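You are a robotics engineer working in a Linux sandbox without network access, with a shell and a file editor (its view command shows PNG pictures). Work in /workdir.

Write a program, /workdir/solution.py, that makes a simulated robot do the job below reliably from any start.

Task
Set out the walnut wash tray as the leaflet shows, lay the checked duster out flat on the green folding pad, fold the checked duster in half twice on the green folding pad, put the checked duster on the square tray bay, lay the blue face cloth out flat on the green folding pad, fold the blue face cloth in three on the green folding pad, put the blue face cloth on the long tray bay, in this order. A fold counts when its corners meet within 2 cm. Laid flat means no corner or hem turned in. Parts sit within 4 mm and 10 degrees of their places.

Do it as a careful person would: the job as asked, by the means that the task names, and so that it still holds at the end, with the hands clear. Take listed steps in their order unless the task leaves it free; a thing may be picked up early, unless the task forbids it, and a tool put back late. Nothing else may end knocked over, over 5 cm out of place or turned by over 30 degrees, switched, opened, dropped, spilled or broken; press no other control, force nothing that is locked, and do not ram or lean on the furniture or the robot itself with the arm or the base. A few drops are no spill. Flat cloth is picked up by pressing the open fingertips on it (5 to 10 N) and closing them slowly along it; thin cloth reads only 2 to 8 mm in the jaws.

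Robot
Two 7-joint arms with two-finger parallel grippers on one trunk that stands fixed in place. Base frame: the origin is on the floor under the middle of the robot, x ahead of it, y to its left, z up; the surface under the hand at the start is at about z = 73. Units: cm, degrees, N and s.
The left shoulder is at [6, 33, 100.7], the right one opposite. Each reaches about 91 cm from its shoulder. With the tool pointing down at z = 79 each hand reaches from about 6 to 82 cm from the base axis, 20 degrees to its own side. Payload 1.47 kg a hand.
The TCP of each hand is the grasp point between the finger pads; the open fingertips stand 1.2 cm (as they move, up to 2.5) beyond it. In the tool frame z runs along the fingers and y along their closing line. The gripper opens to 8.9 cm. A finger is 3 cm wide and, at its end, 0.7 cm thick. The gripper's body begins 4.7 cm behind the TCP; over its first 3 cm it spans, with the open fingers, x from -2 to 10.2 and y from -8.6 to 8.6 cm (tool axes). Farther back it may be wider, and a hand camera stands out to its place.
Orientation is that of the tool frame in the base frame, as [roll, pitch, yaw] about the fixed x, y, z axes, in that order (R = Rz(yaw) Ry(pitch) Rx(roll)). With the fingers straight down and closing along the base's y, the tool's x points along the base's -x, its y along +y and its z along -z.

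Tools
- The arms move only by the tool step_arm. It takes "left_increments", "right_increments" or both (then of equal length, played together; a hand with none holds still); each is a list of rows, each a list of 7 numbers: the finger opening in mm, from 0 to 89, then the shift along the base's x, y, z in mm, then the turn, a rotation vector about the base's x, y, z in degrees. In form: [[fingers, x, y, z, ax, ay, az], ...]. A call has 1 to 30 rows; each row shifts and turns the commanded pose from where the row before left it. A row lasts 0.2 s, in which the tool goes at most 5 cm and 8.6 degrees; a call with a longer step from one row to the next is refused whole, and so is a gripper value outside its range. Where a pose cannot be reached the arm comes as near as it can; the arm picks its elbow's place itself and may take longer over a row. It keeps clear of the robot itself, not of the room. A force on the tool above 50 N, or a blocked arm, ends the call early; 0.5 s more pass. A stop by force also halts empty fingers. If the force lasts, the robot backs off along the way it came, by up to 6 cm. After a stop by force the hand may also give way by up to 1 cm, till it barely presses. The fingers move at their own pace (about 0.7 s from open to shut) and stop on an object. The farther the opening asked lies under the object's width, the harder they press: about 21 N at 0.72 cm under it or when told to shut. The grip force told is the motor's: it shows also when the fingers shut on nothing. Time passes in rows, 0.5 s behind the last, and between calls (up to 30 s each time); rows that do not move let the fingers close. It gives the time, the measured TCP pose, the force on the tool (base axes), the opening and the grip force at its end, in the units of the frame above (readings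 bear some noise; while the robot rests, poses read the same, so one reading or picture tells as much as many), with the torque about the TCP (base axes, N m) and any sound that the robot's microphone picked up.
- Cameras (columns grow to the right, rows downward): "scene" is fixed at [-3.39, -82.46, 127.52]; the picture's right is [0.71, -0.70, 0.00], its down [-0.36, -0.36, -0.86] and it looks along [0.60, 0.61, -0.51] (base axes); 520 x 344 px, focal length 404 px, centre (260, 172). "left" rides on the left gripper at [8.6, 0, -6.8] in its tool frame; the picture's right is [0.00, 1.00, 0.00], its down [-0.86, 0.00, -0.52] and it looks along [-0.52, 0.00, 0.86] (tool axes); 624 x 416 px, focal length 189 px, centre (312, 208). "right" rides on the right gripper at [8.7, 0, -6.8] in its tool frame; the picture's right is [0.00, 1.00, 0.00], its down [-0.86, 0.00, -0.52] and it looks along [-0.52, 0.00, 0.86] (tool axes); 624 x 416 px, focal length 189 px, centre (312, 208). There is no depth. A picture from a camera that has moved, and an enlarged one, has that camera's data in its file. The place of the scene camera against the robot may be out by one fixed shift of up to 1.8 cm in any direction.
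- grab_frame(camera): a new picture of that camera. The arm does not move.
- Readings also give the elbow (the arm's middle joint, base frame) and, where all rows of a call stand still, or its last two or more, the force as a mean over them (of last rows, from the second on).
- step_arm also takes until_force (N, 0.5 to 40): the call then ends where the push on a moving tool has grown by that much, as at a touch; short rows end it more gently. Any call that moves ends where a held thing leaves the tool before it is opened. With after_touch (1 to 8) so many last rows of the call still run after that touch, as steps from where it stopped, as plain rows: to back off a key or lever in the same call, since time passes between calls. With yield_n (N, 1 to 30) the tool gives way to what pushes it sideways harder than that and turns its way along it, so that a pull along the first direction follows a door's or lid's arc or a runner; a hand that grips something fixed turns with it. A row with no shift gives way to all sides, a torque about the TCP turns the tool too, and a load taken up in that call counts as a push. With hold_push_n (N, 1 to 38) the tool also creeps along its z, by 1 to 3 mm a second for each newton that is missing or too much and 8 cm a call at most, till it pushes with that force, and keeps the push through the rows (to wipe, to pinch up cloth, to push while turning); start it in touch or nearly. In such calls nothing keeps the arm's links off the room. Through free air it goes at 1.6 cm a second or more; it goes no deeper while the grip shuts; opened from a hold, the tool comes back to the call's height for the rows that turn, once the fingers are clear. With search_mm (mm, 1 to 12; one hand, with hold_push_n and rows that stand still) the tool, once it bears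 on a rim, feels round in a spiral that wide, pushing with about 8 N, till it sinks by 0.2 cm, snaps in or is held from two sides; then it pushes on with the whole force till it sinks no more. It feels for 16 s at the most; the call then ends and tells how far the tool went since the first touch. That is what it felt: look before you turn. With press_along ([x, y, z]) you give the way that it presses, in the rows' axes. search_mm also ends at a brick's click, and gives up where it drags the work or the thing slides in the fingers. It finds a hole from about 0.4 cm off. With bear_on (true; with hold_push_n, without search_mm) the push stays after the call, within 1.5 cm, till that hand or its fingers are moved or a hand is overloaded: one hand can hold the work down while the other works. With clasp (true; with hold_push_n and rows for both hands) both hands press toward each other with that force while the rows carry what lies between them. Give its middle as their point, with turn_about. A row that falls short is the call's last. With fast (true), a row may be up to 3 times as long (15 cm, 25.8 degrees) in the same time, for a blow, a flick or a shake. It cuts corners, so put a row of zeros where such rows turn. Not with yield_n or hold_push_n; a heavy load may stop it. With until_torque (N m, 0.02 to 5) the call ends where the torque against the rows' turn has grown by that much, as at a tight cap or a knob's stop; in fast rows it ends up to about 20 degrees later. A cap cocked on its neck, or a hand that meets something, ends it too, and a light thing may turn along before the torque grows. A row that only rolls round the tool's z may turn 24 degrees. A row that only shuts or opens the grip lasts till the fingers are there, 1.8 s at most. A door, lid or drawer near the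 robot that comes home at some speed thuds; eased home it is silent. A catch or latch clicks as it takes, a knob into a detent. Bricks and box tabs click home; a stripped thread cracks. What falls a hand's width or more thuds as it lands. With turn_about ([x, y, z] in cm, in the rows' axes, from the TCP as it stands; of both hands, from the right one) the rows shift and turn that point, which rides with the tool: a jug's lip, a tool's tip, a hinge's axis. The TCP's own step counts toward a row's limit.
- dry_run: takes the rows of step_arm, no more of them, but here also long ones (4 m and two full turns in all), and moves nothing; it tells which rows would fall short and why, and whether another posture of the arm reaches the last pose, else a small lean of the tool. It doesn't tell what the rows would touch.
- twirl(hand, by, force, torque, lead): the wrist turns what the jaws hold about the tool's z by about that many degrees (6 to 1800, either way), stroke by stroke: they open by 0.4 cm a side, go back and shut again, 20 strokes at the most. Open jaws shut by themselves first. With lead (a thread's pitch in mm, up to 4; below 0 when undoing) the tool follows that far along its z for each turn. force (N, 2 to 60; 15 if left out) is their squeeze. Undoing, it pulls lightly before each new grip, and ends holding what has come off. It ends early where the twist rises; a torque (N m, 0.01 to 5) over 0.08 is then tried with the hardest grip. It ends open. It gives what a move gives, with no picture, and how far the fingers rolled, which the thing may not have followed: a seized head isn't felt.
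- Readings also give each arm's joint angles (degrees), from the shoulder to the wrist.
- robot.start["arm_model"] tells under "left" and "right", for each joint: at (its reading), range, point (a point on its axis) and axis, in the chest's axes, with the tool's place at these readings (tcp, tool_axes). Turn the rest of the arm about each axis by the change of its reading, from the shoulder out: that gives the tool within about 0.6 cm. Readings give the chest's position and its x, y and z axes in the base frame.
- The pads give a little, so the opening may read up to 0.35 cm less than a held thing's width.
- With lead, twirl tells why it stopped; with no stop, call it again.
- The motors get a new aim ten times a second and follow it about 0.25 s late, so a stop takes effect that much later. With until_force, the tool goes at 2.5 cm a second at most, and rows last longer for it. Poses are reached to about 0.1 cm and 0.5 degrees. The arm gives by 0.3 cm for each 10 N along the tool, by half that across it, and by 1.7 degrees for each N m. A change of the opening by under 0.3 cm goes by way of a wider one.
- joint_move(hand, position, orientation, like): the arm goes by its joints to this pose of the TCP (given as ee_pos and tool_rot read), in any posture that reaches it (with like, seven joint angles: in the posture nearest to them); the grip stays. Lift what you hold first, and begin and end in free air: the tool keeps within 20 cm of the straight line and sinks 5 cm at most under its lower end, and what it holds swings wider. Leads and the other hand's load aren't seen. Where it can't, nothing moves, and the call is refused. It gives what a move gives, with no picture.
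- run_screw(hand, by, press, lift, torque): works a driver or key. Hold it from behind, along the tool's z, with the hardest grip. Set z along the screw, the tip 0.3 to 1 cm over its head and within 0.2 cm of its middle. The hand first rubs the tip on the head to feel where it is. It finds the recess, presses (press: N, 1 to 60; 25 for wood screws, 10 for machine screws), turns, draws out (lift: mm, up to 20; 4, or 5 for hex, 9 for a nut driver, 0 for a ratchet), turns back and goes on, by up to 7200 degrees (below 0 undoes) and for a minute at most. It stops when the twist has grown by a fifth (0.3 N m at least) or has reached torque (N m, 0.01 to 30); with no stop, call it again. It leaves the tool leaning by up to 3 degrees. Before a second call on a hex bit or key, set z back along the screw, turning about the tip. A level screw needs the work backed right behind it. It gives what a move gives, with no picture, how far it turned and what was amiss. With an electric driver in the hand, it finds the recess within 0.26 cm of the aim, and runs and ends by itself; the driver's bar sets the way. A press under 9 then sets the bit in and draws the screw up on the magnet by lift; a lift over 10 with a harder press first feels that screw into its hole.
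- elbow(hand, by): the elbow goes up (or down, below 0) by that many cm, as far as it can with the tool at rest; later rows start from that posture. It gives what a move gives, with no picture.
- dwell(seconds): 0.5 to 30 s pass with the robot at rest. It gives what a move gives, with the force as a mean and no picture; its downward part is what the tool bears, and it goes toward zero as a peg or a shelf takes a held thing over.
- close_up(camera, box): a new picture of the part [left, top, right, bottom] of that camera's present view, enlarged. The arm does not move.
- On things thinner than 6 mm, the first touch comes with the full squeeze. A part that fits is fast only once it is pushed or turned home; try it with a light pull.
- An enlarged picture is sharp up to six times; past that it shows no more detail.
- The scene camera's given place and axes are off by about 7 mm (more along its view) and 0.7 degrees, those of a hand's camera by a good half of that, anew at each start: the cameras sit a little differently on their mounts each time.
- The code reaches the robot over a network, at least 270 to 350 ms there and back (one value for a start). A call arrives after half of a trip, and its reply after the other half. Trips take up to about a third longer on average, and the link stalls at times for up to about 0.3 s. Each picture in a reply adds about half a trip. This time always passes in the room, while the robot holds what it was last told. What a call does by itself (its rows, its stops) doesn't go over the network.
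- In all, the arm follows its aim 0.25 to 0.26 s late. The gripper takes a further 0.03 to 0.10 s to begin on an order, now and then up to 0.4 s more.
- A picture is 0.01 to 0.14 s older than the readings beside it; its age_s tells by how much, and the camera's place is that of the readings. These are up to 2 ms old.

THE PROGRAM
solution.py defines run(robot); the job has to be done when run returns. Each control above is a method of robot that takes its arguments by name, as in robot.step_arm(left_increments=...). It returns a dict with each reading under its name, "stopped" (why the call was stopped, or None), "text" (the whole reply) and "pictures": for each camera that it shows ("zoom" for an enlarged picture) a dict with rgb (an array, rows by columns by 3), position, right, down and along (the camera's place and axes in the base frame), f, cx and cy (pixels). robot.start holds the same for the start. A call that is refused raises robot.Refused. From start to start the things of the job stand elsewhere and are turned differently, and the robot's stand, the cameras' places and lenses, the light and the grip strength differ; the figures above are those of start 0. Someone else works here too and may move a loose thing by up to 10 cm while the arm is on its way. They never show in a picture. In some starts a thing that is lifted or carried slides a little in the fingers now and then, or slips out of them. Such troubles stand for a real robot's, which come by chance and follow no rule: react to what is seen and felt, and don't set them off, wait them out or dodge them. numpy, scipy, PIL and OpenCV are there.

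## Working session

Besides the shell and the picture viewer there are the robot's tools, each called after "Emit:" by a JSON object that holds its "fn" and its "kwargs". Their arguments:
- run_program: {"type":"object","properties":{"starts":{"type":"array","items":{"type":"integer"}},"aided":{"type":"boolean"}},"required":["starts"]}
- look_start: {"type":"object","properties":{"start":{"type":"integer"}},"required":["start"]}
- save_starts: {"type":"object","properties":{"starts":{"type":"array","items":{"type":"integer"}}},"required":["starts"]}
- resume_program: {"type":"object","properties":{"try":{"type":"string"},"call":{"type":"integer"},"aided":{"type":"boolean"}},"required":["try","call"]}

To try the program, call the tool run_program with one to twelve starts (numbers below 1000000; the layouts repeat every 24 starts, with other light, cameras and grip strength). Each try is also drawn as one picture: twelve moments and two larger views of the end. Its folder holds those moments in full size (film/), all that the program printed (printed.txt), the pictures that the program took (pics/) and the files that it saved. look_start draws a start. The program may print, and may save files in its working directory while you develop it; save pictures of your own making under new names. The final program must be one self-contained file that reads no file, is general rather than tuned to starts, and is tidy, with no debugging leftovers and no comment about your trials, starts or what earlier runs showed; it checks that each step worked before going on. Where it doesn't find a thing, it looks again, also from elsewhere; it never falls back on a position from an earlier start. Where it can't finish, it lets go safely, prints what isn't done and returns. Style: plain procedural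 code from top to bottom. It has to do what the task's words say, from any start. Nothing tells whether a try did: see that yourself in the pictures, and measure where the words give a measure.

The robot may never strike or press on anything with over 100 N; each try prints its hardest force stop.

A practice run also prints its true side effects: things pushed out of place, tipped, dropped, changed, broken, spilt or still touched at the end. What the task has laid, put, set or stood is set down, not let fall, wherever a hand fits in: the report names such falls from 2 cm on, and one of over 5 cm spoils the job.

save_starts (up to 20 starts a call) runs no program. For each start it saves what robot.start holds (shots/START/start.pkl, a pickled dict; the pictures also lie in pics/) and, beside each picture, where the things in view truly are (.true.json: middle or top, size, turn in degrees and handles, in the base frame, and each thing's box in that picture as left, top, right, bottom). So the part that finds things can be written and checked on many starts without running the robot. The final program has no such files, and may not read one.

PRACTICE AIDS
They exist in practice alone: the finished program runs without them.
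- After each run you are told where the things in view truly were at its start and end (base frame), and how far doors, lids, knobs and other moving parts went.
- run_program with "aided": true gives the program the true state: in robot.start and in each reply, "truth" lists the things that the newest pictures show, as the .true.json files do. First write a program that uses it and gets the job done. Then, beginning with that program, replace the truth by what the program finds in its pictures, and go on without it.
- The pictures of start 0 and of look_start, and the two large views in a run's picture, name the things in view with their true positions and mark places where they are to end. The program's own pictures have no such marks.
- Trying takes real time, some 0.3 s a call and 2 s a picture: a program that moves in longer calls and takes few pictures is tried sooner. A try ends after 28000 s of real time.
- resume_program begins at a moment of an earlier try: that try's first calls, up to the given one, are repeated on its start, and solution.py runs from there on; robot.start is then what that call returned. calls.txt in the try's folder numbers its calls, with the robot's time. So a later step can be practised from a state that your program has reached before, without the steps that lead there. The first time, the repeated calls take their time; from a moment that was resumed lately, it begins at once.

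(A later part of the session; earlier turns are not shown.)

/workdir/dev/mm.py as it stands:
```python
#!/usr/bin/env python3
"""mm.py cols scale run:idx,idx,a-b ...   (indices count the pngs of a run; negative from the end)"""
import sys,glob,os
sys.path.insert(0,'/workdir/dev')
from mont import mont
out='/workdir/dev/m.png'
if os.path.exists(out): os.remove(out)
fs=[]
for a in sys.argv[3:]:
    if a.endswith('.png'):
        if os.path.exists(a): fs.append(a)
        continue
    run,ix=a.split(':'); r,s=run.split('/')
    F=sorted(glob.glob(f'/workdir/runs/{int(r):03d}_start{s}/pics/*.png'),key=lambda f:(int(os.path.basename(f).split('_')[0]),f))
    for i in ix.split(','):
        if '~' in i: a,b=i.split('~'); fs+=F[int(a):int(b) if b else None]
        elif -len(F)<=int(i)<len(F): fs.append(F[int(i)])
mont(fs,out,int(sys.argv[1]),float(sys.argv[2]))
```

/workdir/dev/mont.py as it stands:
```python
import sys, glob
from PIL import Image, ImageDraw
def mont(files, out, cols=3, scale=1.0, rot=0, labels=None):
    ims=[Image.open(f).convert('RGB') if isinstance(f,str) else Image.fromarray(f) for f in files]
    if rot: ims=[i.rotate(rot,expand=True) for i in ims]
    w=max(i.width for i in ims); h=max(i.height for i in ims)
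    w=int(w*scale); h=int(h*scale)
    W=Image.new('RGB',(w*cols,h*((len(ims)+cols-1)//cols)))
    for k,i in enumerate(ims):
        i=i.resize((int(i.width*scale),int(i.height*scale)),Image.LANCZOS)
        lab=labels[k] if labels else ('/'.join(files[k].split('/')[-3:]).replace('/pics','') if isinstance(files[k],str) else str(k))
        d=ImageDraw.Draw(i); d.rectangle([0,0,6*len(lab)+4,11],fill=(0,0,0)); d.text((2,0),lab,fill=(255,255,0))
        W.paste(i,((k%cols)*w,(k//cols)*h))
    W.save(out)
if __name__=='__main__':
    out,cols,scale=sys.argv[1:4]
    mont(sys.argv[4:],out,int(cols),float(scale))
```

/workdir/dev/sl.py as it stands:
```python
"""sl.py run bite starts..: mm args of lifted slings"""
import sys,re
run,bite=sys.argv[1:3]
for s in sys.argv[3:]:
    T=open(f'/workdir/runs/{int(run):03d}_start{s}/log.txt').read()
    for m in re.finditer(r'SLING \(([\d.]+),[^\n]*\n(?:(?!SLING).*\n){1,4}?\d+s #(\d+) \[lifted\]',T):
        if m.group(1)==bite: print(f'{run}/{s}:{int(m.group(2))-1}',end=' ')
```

```bash
cd /workdir; cat src/b_tray.py
```

```text
# ---------------------------------------------------------------- the tray and its parts

# rim: height of the outline that is seen from above; hold: height of the fingertips when it is set in;
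# place: in the tray's frame, as the leaflet shows it; floor: the level it stands on there.
Part = namedtuple('Part', 'length width height rim hold place floor red blue')
DISH, SOAP = 'white soap dish', 'lilac guest soap'
PARTS = {
    DISH: Part(9.0, 5.6, 2.4, 2.2, 1.4, (11.97, 10.36), 73.6, (-0.04, 0.1), (-0.125, 0.02)),
    SOAP: Part(7.0, 4.0, 2.4, 1.9, 1.35, (11.97, 10.36), 74.8, (0.06, 0.24), (0.07, 0.3)),
    'teal tooth mug': Part(5.5, 5.5, 8.5, 8.5, 4.6, (12.04, 0.48), 73.6, (-4, -0.3), (-0.06, 0.2)),
    'pink lotion bottle': Part(3.0, 3.0, 7.2, 5.3, 2.6, (5.77, 0.05), 73.6, (0.14, 1.0), (-0.11, 0.1)),
    'orange shower gel bottle': Part(3.0, 3.0, 7.2, 5.3, 2.6, (5.77, 6.23), 73.6, (0.3, 0.9), (-4, -0.7)),
    'green shampoo bottle': Part(3.0, 3.0, 7.2, 5.3, 2.6, (5.77, 12.39), 73.6, (-1.2, -0.25), (-1.4, -0.33)),
}
TRAY_TOP = 74.8
TRAY_HALF = 15.8
RECESS_DEPTH = 1.2
SQUARE_BAY, LONG_BAY = (-14.9, 2.5, -2.4, 14.98), (-14.9, 14.9, -14.96, -3.18)
RECESSES = (SQUARE_BAY, LONG_BAY, (9.12, 14.92, 5.78, 14.98), (9.12, 14.92, -2.38, 3.38),
            (4.22, 7.42, 10.84, 14.04), (4.22, 7.42, 4.68, 7.88), (4.22, 7.42, -1.5, 1.7))
LOOK_Z = 96.0
PECKS = [(0, 0), (0, 0)] + [((0.08 + k / 70) * math.cos(2.4 * k), (0.08 + k / 70) * math.sin(2.4 * k)) for k in range(12)]


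def placed(pose, points):
    """Points given in the frame of a pose (x, y, turn), in the base frame."""
    ahead = direction(pose[2])
    return pose[:2] + np.asarray(points, float) @ np.array([ahead, left_of(ahead)])


def rectangle(near, far, right, left, spacing):
    """Points along the sides of a rectangle, and their outward normals."""
    ends, points, normals = np.array([[near, right], [far, right], [far, left], [near, left]]), [], []
    for first, last in zip(ends, np.roll(ends, -1, 0)):
        count = math.ceil(norm(last - first) / spacing)
        points += [first + (last - first) * (i + 0.5) / count for i in range(count)]
        normals += [-left_of(unit(last - first))] * count
    return np.array(points), np.array(normals)


def use(hand):
    """Sends the other hand out of the way."""
    other = OTHER[hand]
    if norm(place(other) - park(other)[0]) > 5:
        move({other: goal(at(place(other), max(place(other)[2], 92)))}, {other: park(other)})


def look_down(hand, point, z=LOOK_Z, yaw=180):
    use(hand)
    move({hand: goal(at(place(hand), max(place(hand)[2], 87)))}, {hand: viewpoint(at(point, z), 0, yaw, 15)})
    return close_up(hand, at(point, TABLE_Z), 0.58 * (z - TABLE_Z))


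def walnut(red, blue):
    return (red > 0.2) & (red < 0.7) & (blue < -0.24) & (blue > -0.8)


def fit_tray(pic, tray):
    """The tray's pose from the steps down into its recesses, starting from a pose that is nearly right."""
    points, normals = (np.concatenate(both) for both in zip(*(rectangle(*box, 0.5) for box in RECESSES)))
    red, blue, green = hues(pic, 0.5)
    for reach in (0.7, 0.35, 0.3):
        steps = np.arange(-reach, reach, 0.02)
        lines = placed(tray, points[:, None] + normals[:, None] * steps[:, None])
        lines = np.dstack([lines, np.full(lines.shape[:2], TRAY_TOP)])
        rise = gaussian_filter1d(sample(pic, green, lines), 2, axis=1, order=1)
        seen = walnut(sample(pic, red, lines), sample(pic, blue, lines)).mean(1) > 0.8
        seen &= np.nan_to_num(rise.max(1)) > 0.7
        if seen.sum() < 60:
            return None
        edges = lines[seen, rise[seen].argmax(1), :2]
        result = least_squares(lambda pose: ((edges - placed(pose, points[seen]))
                                             * (placed(pose, normals[seen]) - pose[:2])).sum(1) / 0.03, tray, loss='cauchy')
        tray = result.x
    log('tray', tray, int(seen.sum()), float(np.median(abs(result.fun))))  # DEV
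    return tray if np.median(abs(result.fun)) < 2 else None


def find_tray():
    for shift in ((0, -36), (0, -48), (-8, -28), (10, -36)):
        pic = look_down('right', state['pad'][:2] + shift, 110)
        for patch in patches(walnut(*hues(pic, 1.5)[:2]), 3000):
            middle, size, turn = cv2.minAreaRect(on_plane(pic, border(patch), TRAY_TOP).astype(np.float32))
            tray = fit_tray(pic, np.array([*middle, nearest_turn(turn, 0, 90)]))
            if tray is not None and max(abs(np.array(size) - 2 * TRAY_HALF)) < 3:
                tray = fit_tray(look_down('right', placed(tray, (9, 7))), tray)
            if tray is not None:
                state['tray'] = tray
                return
    raise Trouble('the tray was not found')


def white(red, blue, green):
    return (red > -0.04) & (red < 0.1) & (blue > -0.125) & (blue < 0.08) & (green > 110)


def find_leaflet():
    """Notes the two ends of the line on which the leaflet stands."""
    pad = state['pad'][:2]
    for shift in ((18, -4), (10, -4), (18, -16)):
        look_down('right', pad + shift, 112)
        pic = picture('right')
        beyond = on_plane(pic, all_pixels(pic), TABLE_Z)[..., 0] > pad[0] + 22
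        for patch in patches(white(*hues(pic)) & beyond, 1500)[:1]:
            line = on_plane(pic, border(patch), TABLE_Z)
            strips = np.round(line[:, 1])
            foot = np.array([[line[strips == y, 0].min(), y] for y in np.unique(strips)])
            foot = foot[abs(foot[:, 0] - np.percentile(foot[:, 0], 30)) < 2]
            slope = least_squares(lambda k: foot[:, 0] - k[0] * foot[:, 1] - k[1], [0, np.median(foot[:, 0])], loss='cauchy', f_scale=0.2)
            ends = foot[abs(slope.fun) < 0.5, 1][[0, -1]] + [-0.5, 0.5]
            log('leaflet', np.c_[np.polyval(slope.x, ends), ends] - pad)  # DEV
            if ends[1] - ends[0] > 30:
                state['leaflet'] = np.c_[np.polyval(slope.x, ends), ends]
                return
    raise Trouble('the leaflet was not found')


def level_under(name, point):
    """The level on which the part would stand there."""
    if max(abs(point - state['tray'][:2])) < TRAY_HALF:
        return PARTS[name].floor
    return PAD_Z if max(abs(point - state['pad'][:2])) < PAD_HALF else TABLE_Z


def on_leaflet(point):
    right, left = state['leaflet']
    return cross(point - right, unit(left - right)) > 0 and right[1] + 4 < point[1] < left[1]


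def part_mask(colours, name):
    part, (red, blue, green) = PARTS[name], colours
    mask = (red > part.red[0]) & (red < part.red[1]) & (blue > part.blue[0]) & (blue < part.blue[1])
    return cv2.medianBlur((mask & (green > (125 if name == DISH else 20))).astype(np.uint8), 3)


def spot(pic, colours, name, tolerance):
    """The pose (x, y, turn) of the standing part in the picture, and its outline's size; or None."""
    part, mask, nadir, best = PARTS[name], part_mask(colours, name), pic['position'][:2], None
    size, bottle = np.array([part.length, part.width]), 'bottle' in name
    for patch in patches(cv2.morphologyEx(mask, cv2.MORPH_CLOSE, np.ones((5, 5), np.uint8)), 40)[:12]:
        pixels = border(patch)
        if (pixels < 2).any() or (pixels > np.array(mask.shape[::-1]) - 2).any():
            continue
        level = level_under(name, on_plane(pic, pixels.mean(0), PAD_Z + part.rim))
        line = on_plane(pic, pixels, level + part.rim)
        _, sides, turn = cv2.minAreaRect(line.astype(np.float32))
        turn = heading(line.mean(0) - nadir) if part.length == part.width else turn + 90 * (sides[1] > sides[0])
        frame, depth = np.array([direction(turn), left_of(direction(turn))]), pic['position'][2] - level
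        low, high = ((line - nadir) @ frame.T).min(0), ((line - nadir) @ frame.T).max(0)
        if bottle:    # the cap hides the far side of the shoulder
            high[0] += 1.2 * np.clip((low[0] + high[0]) / 2 / (depth - part.rim) - 0.08, 0, 1)
        middle = np.where(low > 0, high - size / 2, np.where(high < 0, low + size / 2, (low + high) / 2))
        flank = np.maximum(abs(middle) - size / 2, 0) * part.rim / depth
        misfit = (np.maximum(size - (high - low), high - low - size - flank) / size).max()
        pose = np.r_[nadir + middle @ frame, turn]
        cap = np.array([at(pose[:2] + 0.4 * direction(angle), level + part.height) for angle in range(0, 360, 45)])
        if bottle:
            whole = white(*(sample(pic, image, cap) for image in colours)).mean() > 0.45
        else:
            whole = patch.sum() > 0.6 * cv2.contourArea(cv2.convexHull(pixels.astype(np.float32)))
        if misfit < tolerance and whole and not on_leaflet(pose[:2]) and (best is None or misfit < best[0]):
            best = misfit, pose, high - low
    return best and best[1:]


def spot_lying(pic, name):
    """The middle of a bottle's body that lies on its side, and the direction of its cap; or None."""
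    colours = hues(pic)
    mask = part_mask(colours, name) > 0
    points = on_plane(pic, all_pixels(pic), PAD_Z + 1.5)
    for patch in patches(mask, 25)[:12]:
        body = points[mask & (np.linalg.norm(points - points[patch].mean(0), axis=2) < 6)]
        middle, sides, turn = cv2.minAreaRect(body.astype(np.float32))
        way = direction(turn + 90 * (sides[1] > sides[0]))
        if not (4.6 < max(sides) < 6.8 and 2.2 < min(sides) < 3.8) or on_leaflet(np.array(middle)):
            continue
        ends = [[at(middle + sign * way * (max(sides) / 2 + beyond), PAD_Z + 2) for beyond in np.arange(0.3, 1.2, 0.1)]
                for sign in (1, -1)]
        first, second = white(*(sample(pic, image, ends) for image in colours)).mean(1)
        log('lying?', np.array(middle), np.array(sides), way, float(first), float(second), 'true', truth(name))  # DEV
        if abs(first - second) > 0.3:
            return np.array(middle), way * np.sign(first - second)
    return None


def survey(hand, point, z=LOOK_Z):
    """Looks down from over the point and notes where things stand. Returns the picture and the parts in it."""
    pic, seen = look_down(hand, point, z), []
    colours = hues(pic)
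    for name in state['loose']:
        found = spot(pic, colours, name, 0.3)
        if found:
            state['parts'][name] = found[0]
            seen.append(name)
    return pic, seen


def nearer_hand(point):
    return 'right' if on_pad(point) or point[1] < 0 else 'left'


def measure(name):
    """Measures the standing part from straight above where it was last seen. Returns a picture and its pose, or None."""
    for _ in range(3):
        point = state['parts'][name][:2]
        hand = nearer_hand(point)
        pic, seen = survey(hand, point)
        if name in seen and norm(state['parts'][name][:2] - point) > 1.2:
            continue
        near = close_up(hand, at(point, PAD_Z + PARTS[name].rim), PARTS[name].length / 2 + 3)
        found = spot(near, hues(near, 1.2), name, 0.14)
        if found:
            state['parts'][name] = found[0]
            log('part', name.split()[0], found[0], found[1], 'true', truth(name))  # DEV
            return pic, found[0]
        break
    return None


def find_part(name):
    """If the part is not where it was, it is looked for all over the table. A bottle that has fallen over is stood up."""
    pad = state['pad'][:2]
    found = name in state['parts'] and measure(name)
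    for shift in ((0, -10), (21, -23), (21, 13), (4, -36), (16, -46), (10, 32), (-8, 8)):
        if found:
            break
        pic, seen = survey(nearer_hand(pad + shift), pad + shift, 108)
        found = name in seen and measure(name)
        lying = not found and 'bottle' in name and spot_lying(pic, name)
        lying = lying and spot_lying(look_down(nearer_hand(lying[0]), lying[0]), name)
        if lying:
            stand_up(name, *lying)
            found = measure(name)
    if not found:
        raise Trouble('the %s was not found' % name)
    return found


def obstacles(*left_out):
    """Points on the leaflet, the tray's edge, the heaps of cloth and the parts."""
    points = [at(foot + [0.48 * rise, 0], TABLE_Z + rise) for rise in range(0, 28, 2) for foot in np.linspace(*state['leaflet'], 24)]
    if 'tray' not in left_out:
        points += [at(p, TRAY_TOP) for p in placed(state['tray'], rectangle(*[-TRAY_HALF, TRAY_HALF] * 2, 1)[0])]
    for name, pose in state['parts'].items():
        part = PARTS[name]
        ring = [part.width / 2 * direction(angle) for angle in range(0, 360, 20)] if part.length == part.width \
            else rectangle(-part.length / 2, part.length / 2, -part.width / 2, part.width / 2, 0.7)[0]
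        if name not in left_out:
            points += [at(p, level_under(name, pose[:2]) + z) for p in placed(pose, ring) for z in np.arange(part.height, 0, -1.5)]
    return np.vstack([points, *state['heaps']])


def finger_reach(opening):
    """How far the fingertips stand beyond the TCP at this opening (cm)."""
    return TIP - 1.3 * (opening / 8.9) ** 3.5


def clearance(point, attitude, opening, points):
    """The least distance of the points from fingers, knuckles, body and camera."""
    local = (points - point) @ tool_axes(attitude)
    local[:, 1] = abs(local[:, 1])
    half, tip = opening / 2, finger_reach(opening)
    boxes = np.array([[-1.5, 0, tip - 1.1, 1.5, half + 0.75, tip], [-1.5, 0, tip - 5, 1.5, half + 1.7, tip - 1.1],
                      [-1.5, 0, -9, 1.5, half + 3.4, tip - 5], [-0.8, 0, -9, 0.8, 5.3 + 0.8 * half, tip - 6.2],
                      [-3.3, 0, -20, 3.3, 5.3, -4.7], [6.8, 0, -11, 11, 2.5, -6.6], [-6, 0, -12.5, 0, 2, -8.3]])
    outside = np.maximum(boxes[:, None, :3] - local, local - boxes[:, None, 3:])
    return (np.linalg.norm(outside.clip(0), axis=2) + outside.max(2).clip(max=0)).min()


def plan_fetch(name, pose):
    """The room, hand, TCP, attitude, width and opening of the grip with most room and least lean."""
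    part, level, options = PARTS[name], level_under(name, pose[:2]), []
    points = obstacles(name, *(['tray', DISH] if level > PAD_Z else []))
    points = points[np.linalg.norm(points[:, :2] - pose[:2], axis=1) < 22]
    if part.length == part.width:
        grips, rolls = [(yaw, part.width) for yaw in range(-30, 390, 15)], [0]
    else:
        sides = (part.width, part.length)
        grips = [(pose[2] % 180 + 90 * k, sides[k % 2]) for k in range(-3, 5) if sides[k % 2] < 8]
        rolls = range(-12, 13, 4)
    for hand, (yaw, width), pitch, roll in itertools.product(HANDS, grips, range(-40, 41, 5), rolls):
        attitude = np.r_[yaw, pitch * direction(yaw) + roll * left_of(direction(yaw))]
        frame, opening = tool_axes(attitude), min(width + 1.8, 8.7)
        low = max(part.hold - 1.2, 0.35) if level <= PAD_Z else part.hold
        point = at(pose, level + low + 1.5 * abs(frame[2, 0]) + (opening / 2 + 0.3) * abs(frame[2, 1]) - finger_reach(width) * frame[2, 2])
        point[:2] -= 1.2 * frame[:2, 2]
        if in_range(hand, point, yaw) and in_reach(hand, point + 3 * UP, attitude) and in_reach(hand, point, attitude):
            cost = 0.015 * abs(pitch) + 0.06 * abs(roll) + 0.001 * abs(yaw - 180) + 0.3 * (width > 6) + 0.15 * (hand != nearer_hand(pose[:2]))
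            options.append((cost, hand, point, attitude, width, opening))
    best = None
    for cost, hand, point, attitude, width, opening in sorted(options, key=lambda option: option[0]):
        if best and cost > best[0]:
            break
        room = min(clearance(point - back * tool_axes(attitude)[:, 2], attitude, opening, points) for back in (0, 3, 6))
        if not best or cost + 2 * max(1.2 - room, 0) < best[0]:
            best = cost + 2 * max(1.2 - room, 0), room, hand, point, attitude, width, opening
    if not best:
        raise Trouble('the %s is out of reach' % name)
    log('fetch', name.split()[0], *best[2:], 'room', float(best[1]))  # DEV
    return best[1:]


def take(hand, name, point, attitude, width, opening):
    """Goes down along the fingers, feeling for anything in the way, and shuts them on the part."""
    fingers = tool_axes(attitude)[:, 2]
    above = point + fingers * (87 - point[2]) / fingers[2]
    use(hand)
    move({hand: goal(at(place(hand), max(place(hand)[2], 87)))}, {hand: goal(above, attitude[0], attitude[1:], 10 * opening)})
    if move({hand: goal(point), 'step': 0.5}, until_force=6):
        raise Trouble('something is in the way of the fingers')
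    move({hand: goal(point, grip=10 * width - 3), 'rows': 3, 'ease': True}, {hand: goal(grip=0), 'rows': 2})
    log('took', jaws(hand), place(hand) - point)  # DEV
    if abs(jaws(hand) - width + 0.1) > 0.5:
        raise Trouble('the %s is not in the jaws' % name)
    pose, closing = state['parts'][name], unit(at(axes(hand)[:, 1], 0))
    offset = place(hand) - at(pose, level_under(name, pose[:2]))
    state['held'] = hand, name, offset - ((place(hand) - point) @ closing) * closing, attitude


def carry(end, level, turn):
    """Carries the held part, feeling for anything in its way, to over the end, and turns it.
    Returns the TCP's offset from the part's foot."""
    hand, name, offset, attitude = state['held']
    part, start, points = PARTS[name], (place(hand) - offset)[:2], obstacles(name, 'tray')
    turned = np.r_[attitude[0] + turn, placed(np.r_[0, 0, turn], attitude[1:])]
    after = at(placed(np.r_[0, 0, turn], offset[:2]), offset[2])
    radius = part.width / 2 if part.length == part.width else math.hypot(part.length, part.width) / 2

    def is_free(via, z):
        for share in np.linspace(0.1, 1, 8):
            for foot, lag, pose in ((start + (via - start) * share, offset, attitude),
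                                    (via + (end - via) * share, offset + (after - offset) * share, attitude + (turned - attitude) * share)):
                if (clearance(at(foot, z) + lag, pose, jaws(hand), points) < 0.7
                        or (np.linalg.norm(points[points[:, 2] > z - 1.2, :2] - foot, axis=1) < radius + 1).any()):
                    return False
        return True

    vias = [start + 8 * direction(heading(end - start) + angle) for angle in (0, 30, -30, 60, -60, 90, -90)]
    via, z = next(((via, z) for z in (max(76.4, level + 1.6), 77.8, 80, 82.2) for via in vias if is_free(via, z)), (start, 84))
    log('carry', z, via - start)  # DEV
    width = jaws(hand)
    move({hand: goal(at(start, z) + offset), 'step': 1.5})
    for share in (0, 0.34, 0.67, 1):
        lag, pose = offset + (after - offset) * share, attitude + (turned - attitude) * share
        touched = move({hand: goal(at(via + (end - via) * share, z) + lag, pose[0], pose[1:]), 'step': 1}, until_force=4)
        state['held'] = hand, name, lag, pose
        if touched or jaws(hand) < width - 0.4:
            raise Trouble('the %s has slid down in the jaws, or met something' % name)
    return after


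def release():
    """Opens the jaws a little and draws them off the part."""
    hand = state.pop('held')[0]
    fingers = axes(hand)[:, 2]
    move({hand: goal(grip=min(10 * jaws(hand) + 13, 89)), 'rows': 3},
         {hand: goal(place(hand) - 3 * fingers), 'step': 1.5}, {hand: goal(at(place(hand) - 5 * fingers, 88))})


def free_place(name, ahead=2):
    points, liked = obstacles(name)[:, :2], state['pad'][:2] + [ahead, -3]
    spots = [liked + [x, y] for x in range(-9, 10, 3) for y in range(-6, 10, 3)]
    return min(spots, key=lambda p: norm(p - liked) - 10 * min(np.linalg.norm(points - p, axis=1).min(), 10))


def set_down():
    """Lowers the held part until it stands, and lets go."""
    hand, name, offset, _ = state['held']
    foot = (place(hand) - offset)[:2]
    move({hand: goal(at(foot, PAD_Z - 1.3) + offset), 'step': 0.3}, until_force=3)
    log('stood', place(hand) - at(foot, PAD_Z) - offset, jaws(hand))  # DEV
    state['parts'][name] = np.r_[foot, state['parts'][name][2]]
    release()


def stand_up(name, middle, way):
    """Takes a lying bottle with the fingers slanting towards its foot, and turns it upright over the pad."""
    state['parts'][name] = np.r_[middle, 0]
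    level, points, grips = level_under(name, middle), obstacles(name, 'tray'), []
    for hand in HANDS:
        attitude = np.r_[nearest_turn(heading(way) + 180, bearing(hand, middle) + 180, 360), -25 * way]
        point = at(middle + 0.5 * way, level + 1.0) - TIP * tool_axes(attitude)[:, 2]
        if in_range(hand, point, attitude[0]):
            grips.append((in_reach(hand, point, attitude), hand == nearer_hand(middle), hand, point, attitude))
    hand, point, attitude = max(grips)[2:]
    if clearance(point, attitude, 4.8, points) < 0:
        raise Trouble('the %s lies where the fingers have no room' % name)
    take(hand, name, point, attitude, 3.0, 4.8)
    end = free_place(name, 8)
    attitude = np.r_[180, 65 * AHEAD]
    offset = at(0.5 * AHEAD, 3.2) - TIP * tool_axes(attitude)[:, 2]
    move({hand: goal(at(point, 85 if level > PAD_Z else 80)), 'step': 2}, {hand: goal(at(end, place(hand)[2] + 6)), 'step': 2},
         {hand: goal(at(end, PAD_Z + 5) + offset, 180, (0, 0))}, {hand: goal(lean=attitude[1:])})
    state['held'] = hand, name, offset, attitude
    set_down()


def label_heading(name, middle):
    """The direction in which the label of a bottle on the pad faces, from views all round it."""
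    part, angles = PARTS[name], np.arange(0, 360, 2)
    outward = np.array([direction(angle) for angle in angles])
    skin = np.array([[at(middle + 1.5 * way, PAD_Z + z) for z in np.arange(1.7, 3.5, 0.2)] for way in outward])
    facing, paper = [], []
    for yaw in (300, 180, 60):
        move({'right': goal(at(middle - 9 * direction(yaw), 84), yaw, (0, 0), 89)})
        pic = close_up('right', at(middle, PAD_Z + 3), 4)
        red, blue, _ = hues(pic)
        facing.append(outward @ unit(pic['position'][:2] - middle))
        paper.append((np.hypot(sample(pic, red, skin) - 0.05, sample(pic, blue, skin) + 0.08) < 0.17).mean(1))
    paper = np.array(paper)[np.argmax(facing, 0), np.arange(len(angles))]
    log('paper', ''.join(str(int(9 * p)) for p in paper[::2]))  # DEV
    window = np.abs(nearest_turn(angles[:, None] - angles, 0, 360)) < 70
    near = window[np.argmax(window @ paper)] & (paper > 0.5)
    if near.sum() < 20:
        raise Trouble('the label of the %s is not seen' % name)
    return heading(outward[near].sum(0))


def peck(point, rim):
    """Lifts the held part off what it rests on, and lowers it at the point. Returns the height at which it stops."""
    move({'right': goal(at(aim('right'), max(place('right')[2], rim + 0.3)))}, {'right': goal(at(point, rim + 0.45))})
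    move({'right': goal(at(point, rim - 0.5)), 'step': 0.12}, {'right': goal(at(point, rim - 1.5)), 'step': 0.2}, until_force=3)
    return place('right')[2]


def lower_into(name, seat):
    """The held part first feels the recess's rim, since it may have slid in the jaws.
    Then it is lowered into the recess; while it lands on the rim, it is tried a little aside."""
    move({'right': goal(seat + 0.8 * UP - at(AHEAD, 0)), 'step': 0.25}, until_force=3)
    rim = max(place('right')[2], seat[2] + RECESS_DEPTH - 0.1)
    log('rim', place('right') - seat)  # DEV
    for shift in PECKS:
        rim = max(rim, peck(seat[:2] + shift, rim))
        log('peck', place('right') - seat)  # DEV
        if place('right')[2] < rim - 0.5:
            break
    else:
        move({'right': goal(), 'rows': 3}, hold_push_n=8, search_mm=5)
        log('search', place('right') - seat)  # DEV
    if place('right')[2] > rim - 0.5:
        raise Trouble('the %s did not go in' % name)
    if place('right')[2] > rim - RECESS_DEPTH + 0.25:
        move({'right': goal(at(aim('right'), rim - RECESS_DEPTH)), 'step': 0.15}, until_force=8)
        log('home', place('right') - seat)  # DEV


def set_in(name, pose):
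    """Takes the part from the pad with upright fingers, and sets it into its place in the tray."""
    part, tray = PARTS[name], state['tray']
    end = placed(tray, part.place)
    if name == SOAP:
        end = state['parts'][DISH][:2]
    if part.length > part.width:
        grips = [(nearest_turn(pose[2], yaw, 180), tray[2] + put) for yaw in (90, 270) for put in (90, 270)]
    else:
        turn = tray[2] + 180 - label_heading(name, pose[:2]) if 'bottle' in name else 0
        grips = [(nearest_turn(put - turn, 215, 360), put) for put in range(30, 340, 10)]
        log('label', float(tray[2] + 180 - turn))  # DEV
    points, lift = obstacles(name, 'tray', DISH), part.hold + finger_reach(part.width)

    def cost(grip):
        room = min(clearance(at(pose, PAD_Z + lift), [grip[0], 0, 0], part.width + 1.8, points),
                   clearance(at(end, part.floor + lift), [grip[1], 0, 0], part.width + 1.3, points))
        return abs(grip[1] - grip[0]) + abs(grip[1] - 180) - 400 * min(room, 1.2)

    yaw, put = min((grip for grip in grips if in_range('right', pose, grip[0]) and in_range('right', end, grip[1])), key=cost)
    take('right', name, at(pose, PAD_Z + lift), np.array([yaw, 0, 0]), part.width, part.width + 1.8)
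    seat = at(end, part.floor) + carry(end - AHEAD, part.floor + RECESS_DEPTH, put - yaw)
    lower_into(name, seat)
    state['parts'][name] = np.r_[end, tray[2] + 90]
    release()


def sits(name, pic, pose):
    """Whether the part is down in its place."""
    part, tray = PARTS[name], fit_tray(pic, state['tray'])
    if tray is None or norm(placed(tray, part.place) - placed(state['tray'], part.place)) > 0.15:
        find_tray()
        tray = state['tray']
    state['tray'] = tray
    turn = abs(nearest_turn(pose[2] - tray[2] - 90, 0, 180)) * (part.length > part.width)
    log('sits?', pose[:2] - placed(tray, part.place), float(turn))  # DEV
    return norm(pose[:2] - placed(tray, part.place)) < 0.3 and turn < 6


def free_the_hands():
    """After a mishap: sets what is still held down on the pad, and lifts the hands clear."""
    try:
        if 'held' in state and jaws(state['held'][0]) > 1:
            hand, name, offset, _ = state['held']
            if not on_pad(place(hand) - offset):
                z = place(hand)[2] + 4
                move({hand: goal(at(place(hand), z)), 'step': 1.5}, {hand: goal(at(free_place(name) + offset[:2], z)), 'step': 2})
            set_down()
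    except Trouble:
        pass
    if 'held' in state:
        hand, name, offset, _ = state.pop('held')
        state['parts'][name] = np.r_[(place(hand) - offset)[:2], 0]
    for hand in HANDS:
        if place(hand)[2] < 86:
            move({hand: goal(grip=min(10 * jaws(hand) + 13, 89)), 'rows': 3}, {hand: goal(at(place(hand), 88)), 'step': 2})


def on_pad(point):
    return max(abs(point[:2] - state['pad'][:2])) < PAD_HALF - 4


def fetch(name, pose):
    """Brings the part to the pad; or first its neighbour, if that leaves the fingers no room."""
    room, hand, *grip = plan_fetch(name, pose)
    gaps = {other: norm(state['parts'][other][:2] - pose[:2]) for other in state['loose']
            if other != name and other in state['parts'] and not on_pad(state['parts'][other])}
    if room < 0.3 and gaps and min(gaps.values()) < 10:
        name = min(gaps, key=gaps.get)
        room, hand, *grip = plan_fetch(name, find_part(name)[1])
    take(hand, name, *grip)
    carry(free_place(name), PAD_Z, 0)
    set_down()


def set_out_part(name):
    """The part is fetched to the pad, where it can be measured and taken exactly, and from there goes into the tray."""
    for _ in range(10):
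        try:
            pic, pose = find_part(name)
            if level_under(name, pose[:2]) > PAD_Z and sits(name, pic, pose):
                state['loose'].remove(name)
                return
            if on_pad(pose):
                set_in(name, pose)
            else:
                fetch(name, pose)
        except Trouble as trouble:
            log('TROUBLE', trouble)  # DEV
            free_the_hands()
    raise Trouble('the %s is not in its place' % name)


def set_out_tray():
    state.update(parts={}, heaps=[], loose=list(PARTS))
    find_tray()
    find_leaflet()
    pad = state['pad'][:2]
    survey('right', pad + [21, -23], 108)
    survey('left', pad + [21, 13], 108)
    pic = picture('left')
    for cloth in CLOTH_SIZE:
        mask = cloth_mask(pic, cloth)
        if mask is not None:
            state['heaps'].append([at(p, 75) for p in on_plane(pic, all_pixels(pic)[::4, ::4][mask[::4, ::4]], 75)])
    log('survey', [(k.split()[0], (v[:2] - truth(k)[:2]).round(1).tolist()) for k, v in state['parts'].items()])  # DEV
    for name in PARTS:
        set_out_part(name)
```

```bash
cd /workdir; python3 dev/mm.py 6 0.48 $(python3 dev/sl.py 25 4.2 8 12 4 10 6 2 11 7); echo done
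```

```text
done
```

View /workdir/dev/m.png

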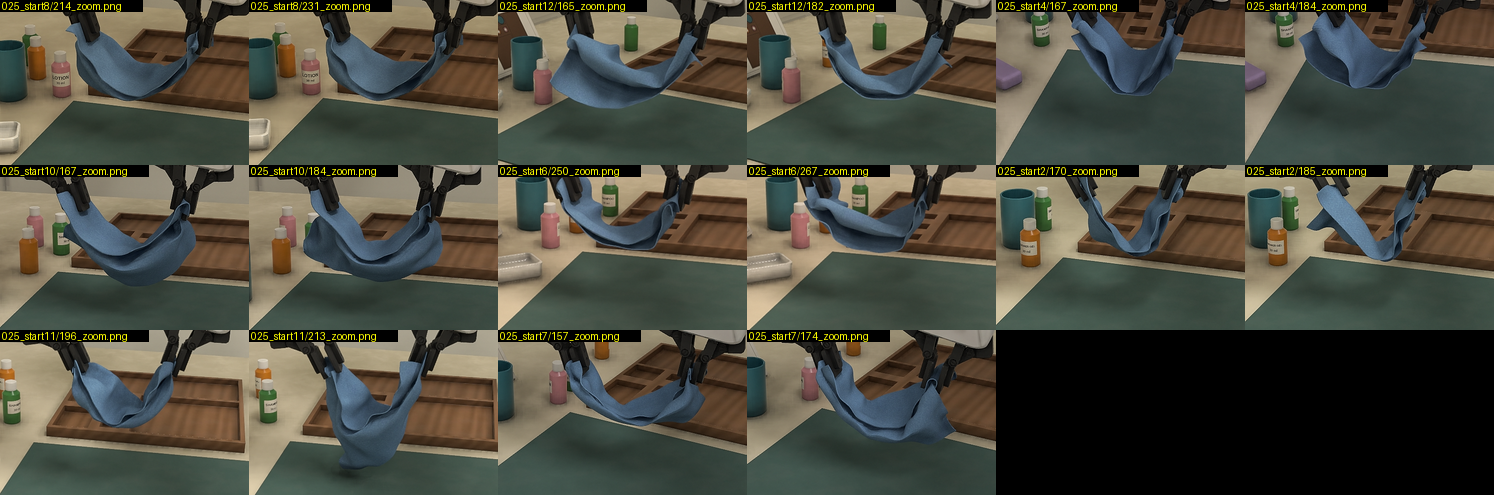

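```bash
cd /workdir; python3 dev/mm.py 6 0.42 25/8:-2,-1 25/12:-2,-1 25/4:-2,-1 25/10:-2,-1 25/6:-2,-1 25/2:-2,-1 25/11:-2,-1 25/7:-2,-1 25/15:-2,-1 25/22:-2,-1 25/9:-2,-1; echo done; cat dev/sl.py; grep -h -A12 "FOLD" runs/025_start5/log.txt | cut -c1-250 | head -30
```

```text
done
"""sl.py run bite starts..: mm args of lifted slings"""
import sys,re
run,bite=sys.argv[1:3]
for s in sys.argv[3:]:
    T=open(f'/workdir/runs/{int(run):03d}_start{s}/log.txt').read()
    for m in re.finditer(r'SLING \(([\d.]+),[^\n]*\n(?:(?!SLING).*\n){1,4}?\d+s #(\d+) \[lifted\]',T):
        if m.group(1)==bite: print(f'{run}/{s}:{int(m.group(2))-1}',end=' ')
408s #42 FOLD
413s #42 early row 5 (row 5: the arm would meet the other arm; short by 1.6 cm and 0.0 degrees)
414s #42 early row 1 (row 1: the arm would meet the other arm; short by 3.1 cm and 1.0 degrees)
415s #42 early row 1 (row 1: the arm would meet the other arm; short by 3.6 cm and 1.0 degrees)
416s #42 early row 1 (row 1: the arm would meet the other arm; short by 3.8 cm and 1.0 degrees)
417s #42 early row 1 (row 1: the arm would meet the other arm; short by 4.1 cm and 1.0 degrees)
418s #42 early row 1 (row 1: the arm would meet the other arm; short by 4.6 cm and 1.0 degrees)
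420s #42 early row 1 (row 1: the arm would meet the other arm; short by 4.1 cm and 1.0 degrees)
422s #42 early row 1 (row 1: the arm would meet the other arm; short by 2.3 cm and 0.0 degrees)
424s #42 early row 1 (row 1: the arm would meet the other arm; short by 4.4 cm and 1.0 degrees)
424s #42 short left [59.89, -13.41, 76.57, 135.43, 1.93, -1.91, 48.0] [59.73, -13.23, 85.1] [135.41, 4.41, -4.07] [14.5, 63.3, 54.1, 58.6, -49.6, 72.0, 15.4]
424s #42 TROUBLE the left hand did not get there ^^^^^^^^^^^^^^^^^^^^^^^^^^^^^^^^^^^^^|  File "solution.py", line 1198, in approach|    move(high, pose(7), pose(0.7))|    ~~~~^^^^^^^^^^^^^^^^^^^^^^^^^^|  File "solution.py", line 238, in move|    rais
432s #42 [end] rt=1309 L[55.09, -3.5, 91.91] w8.85 R[35.7, -34.44, 103.96] w8.83
```

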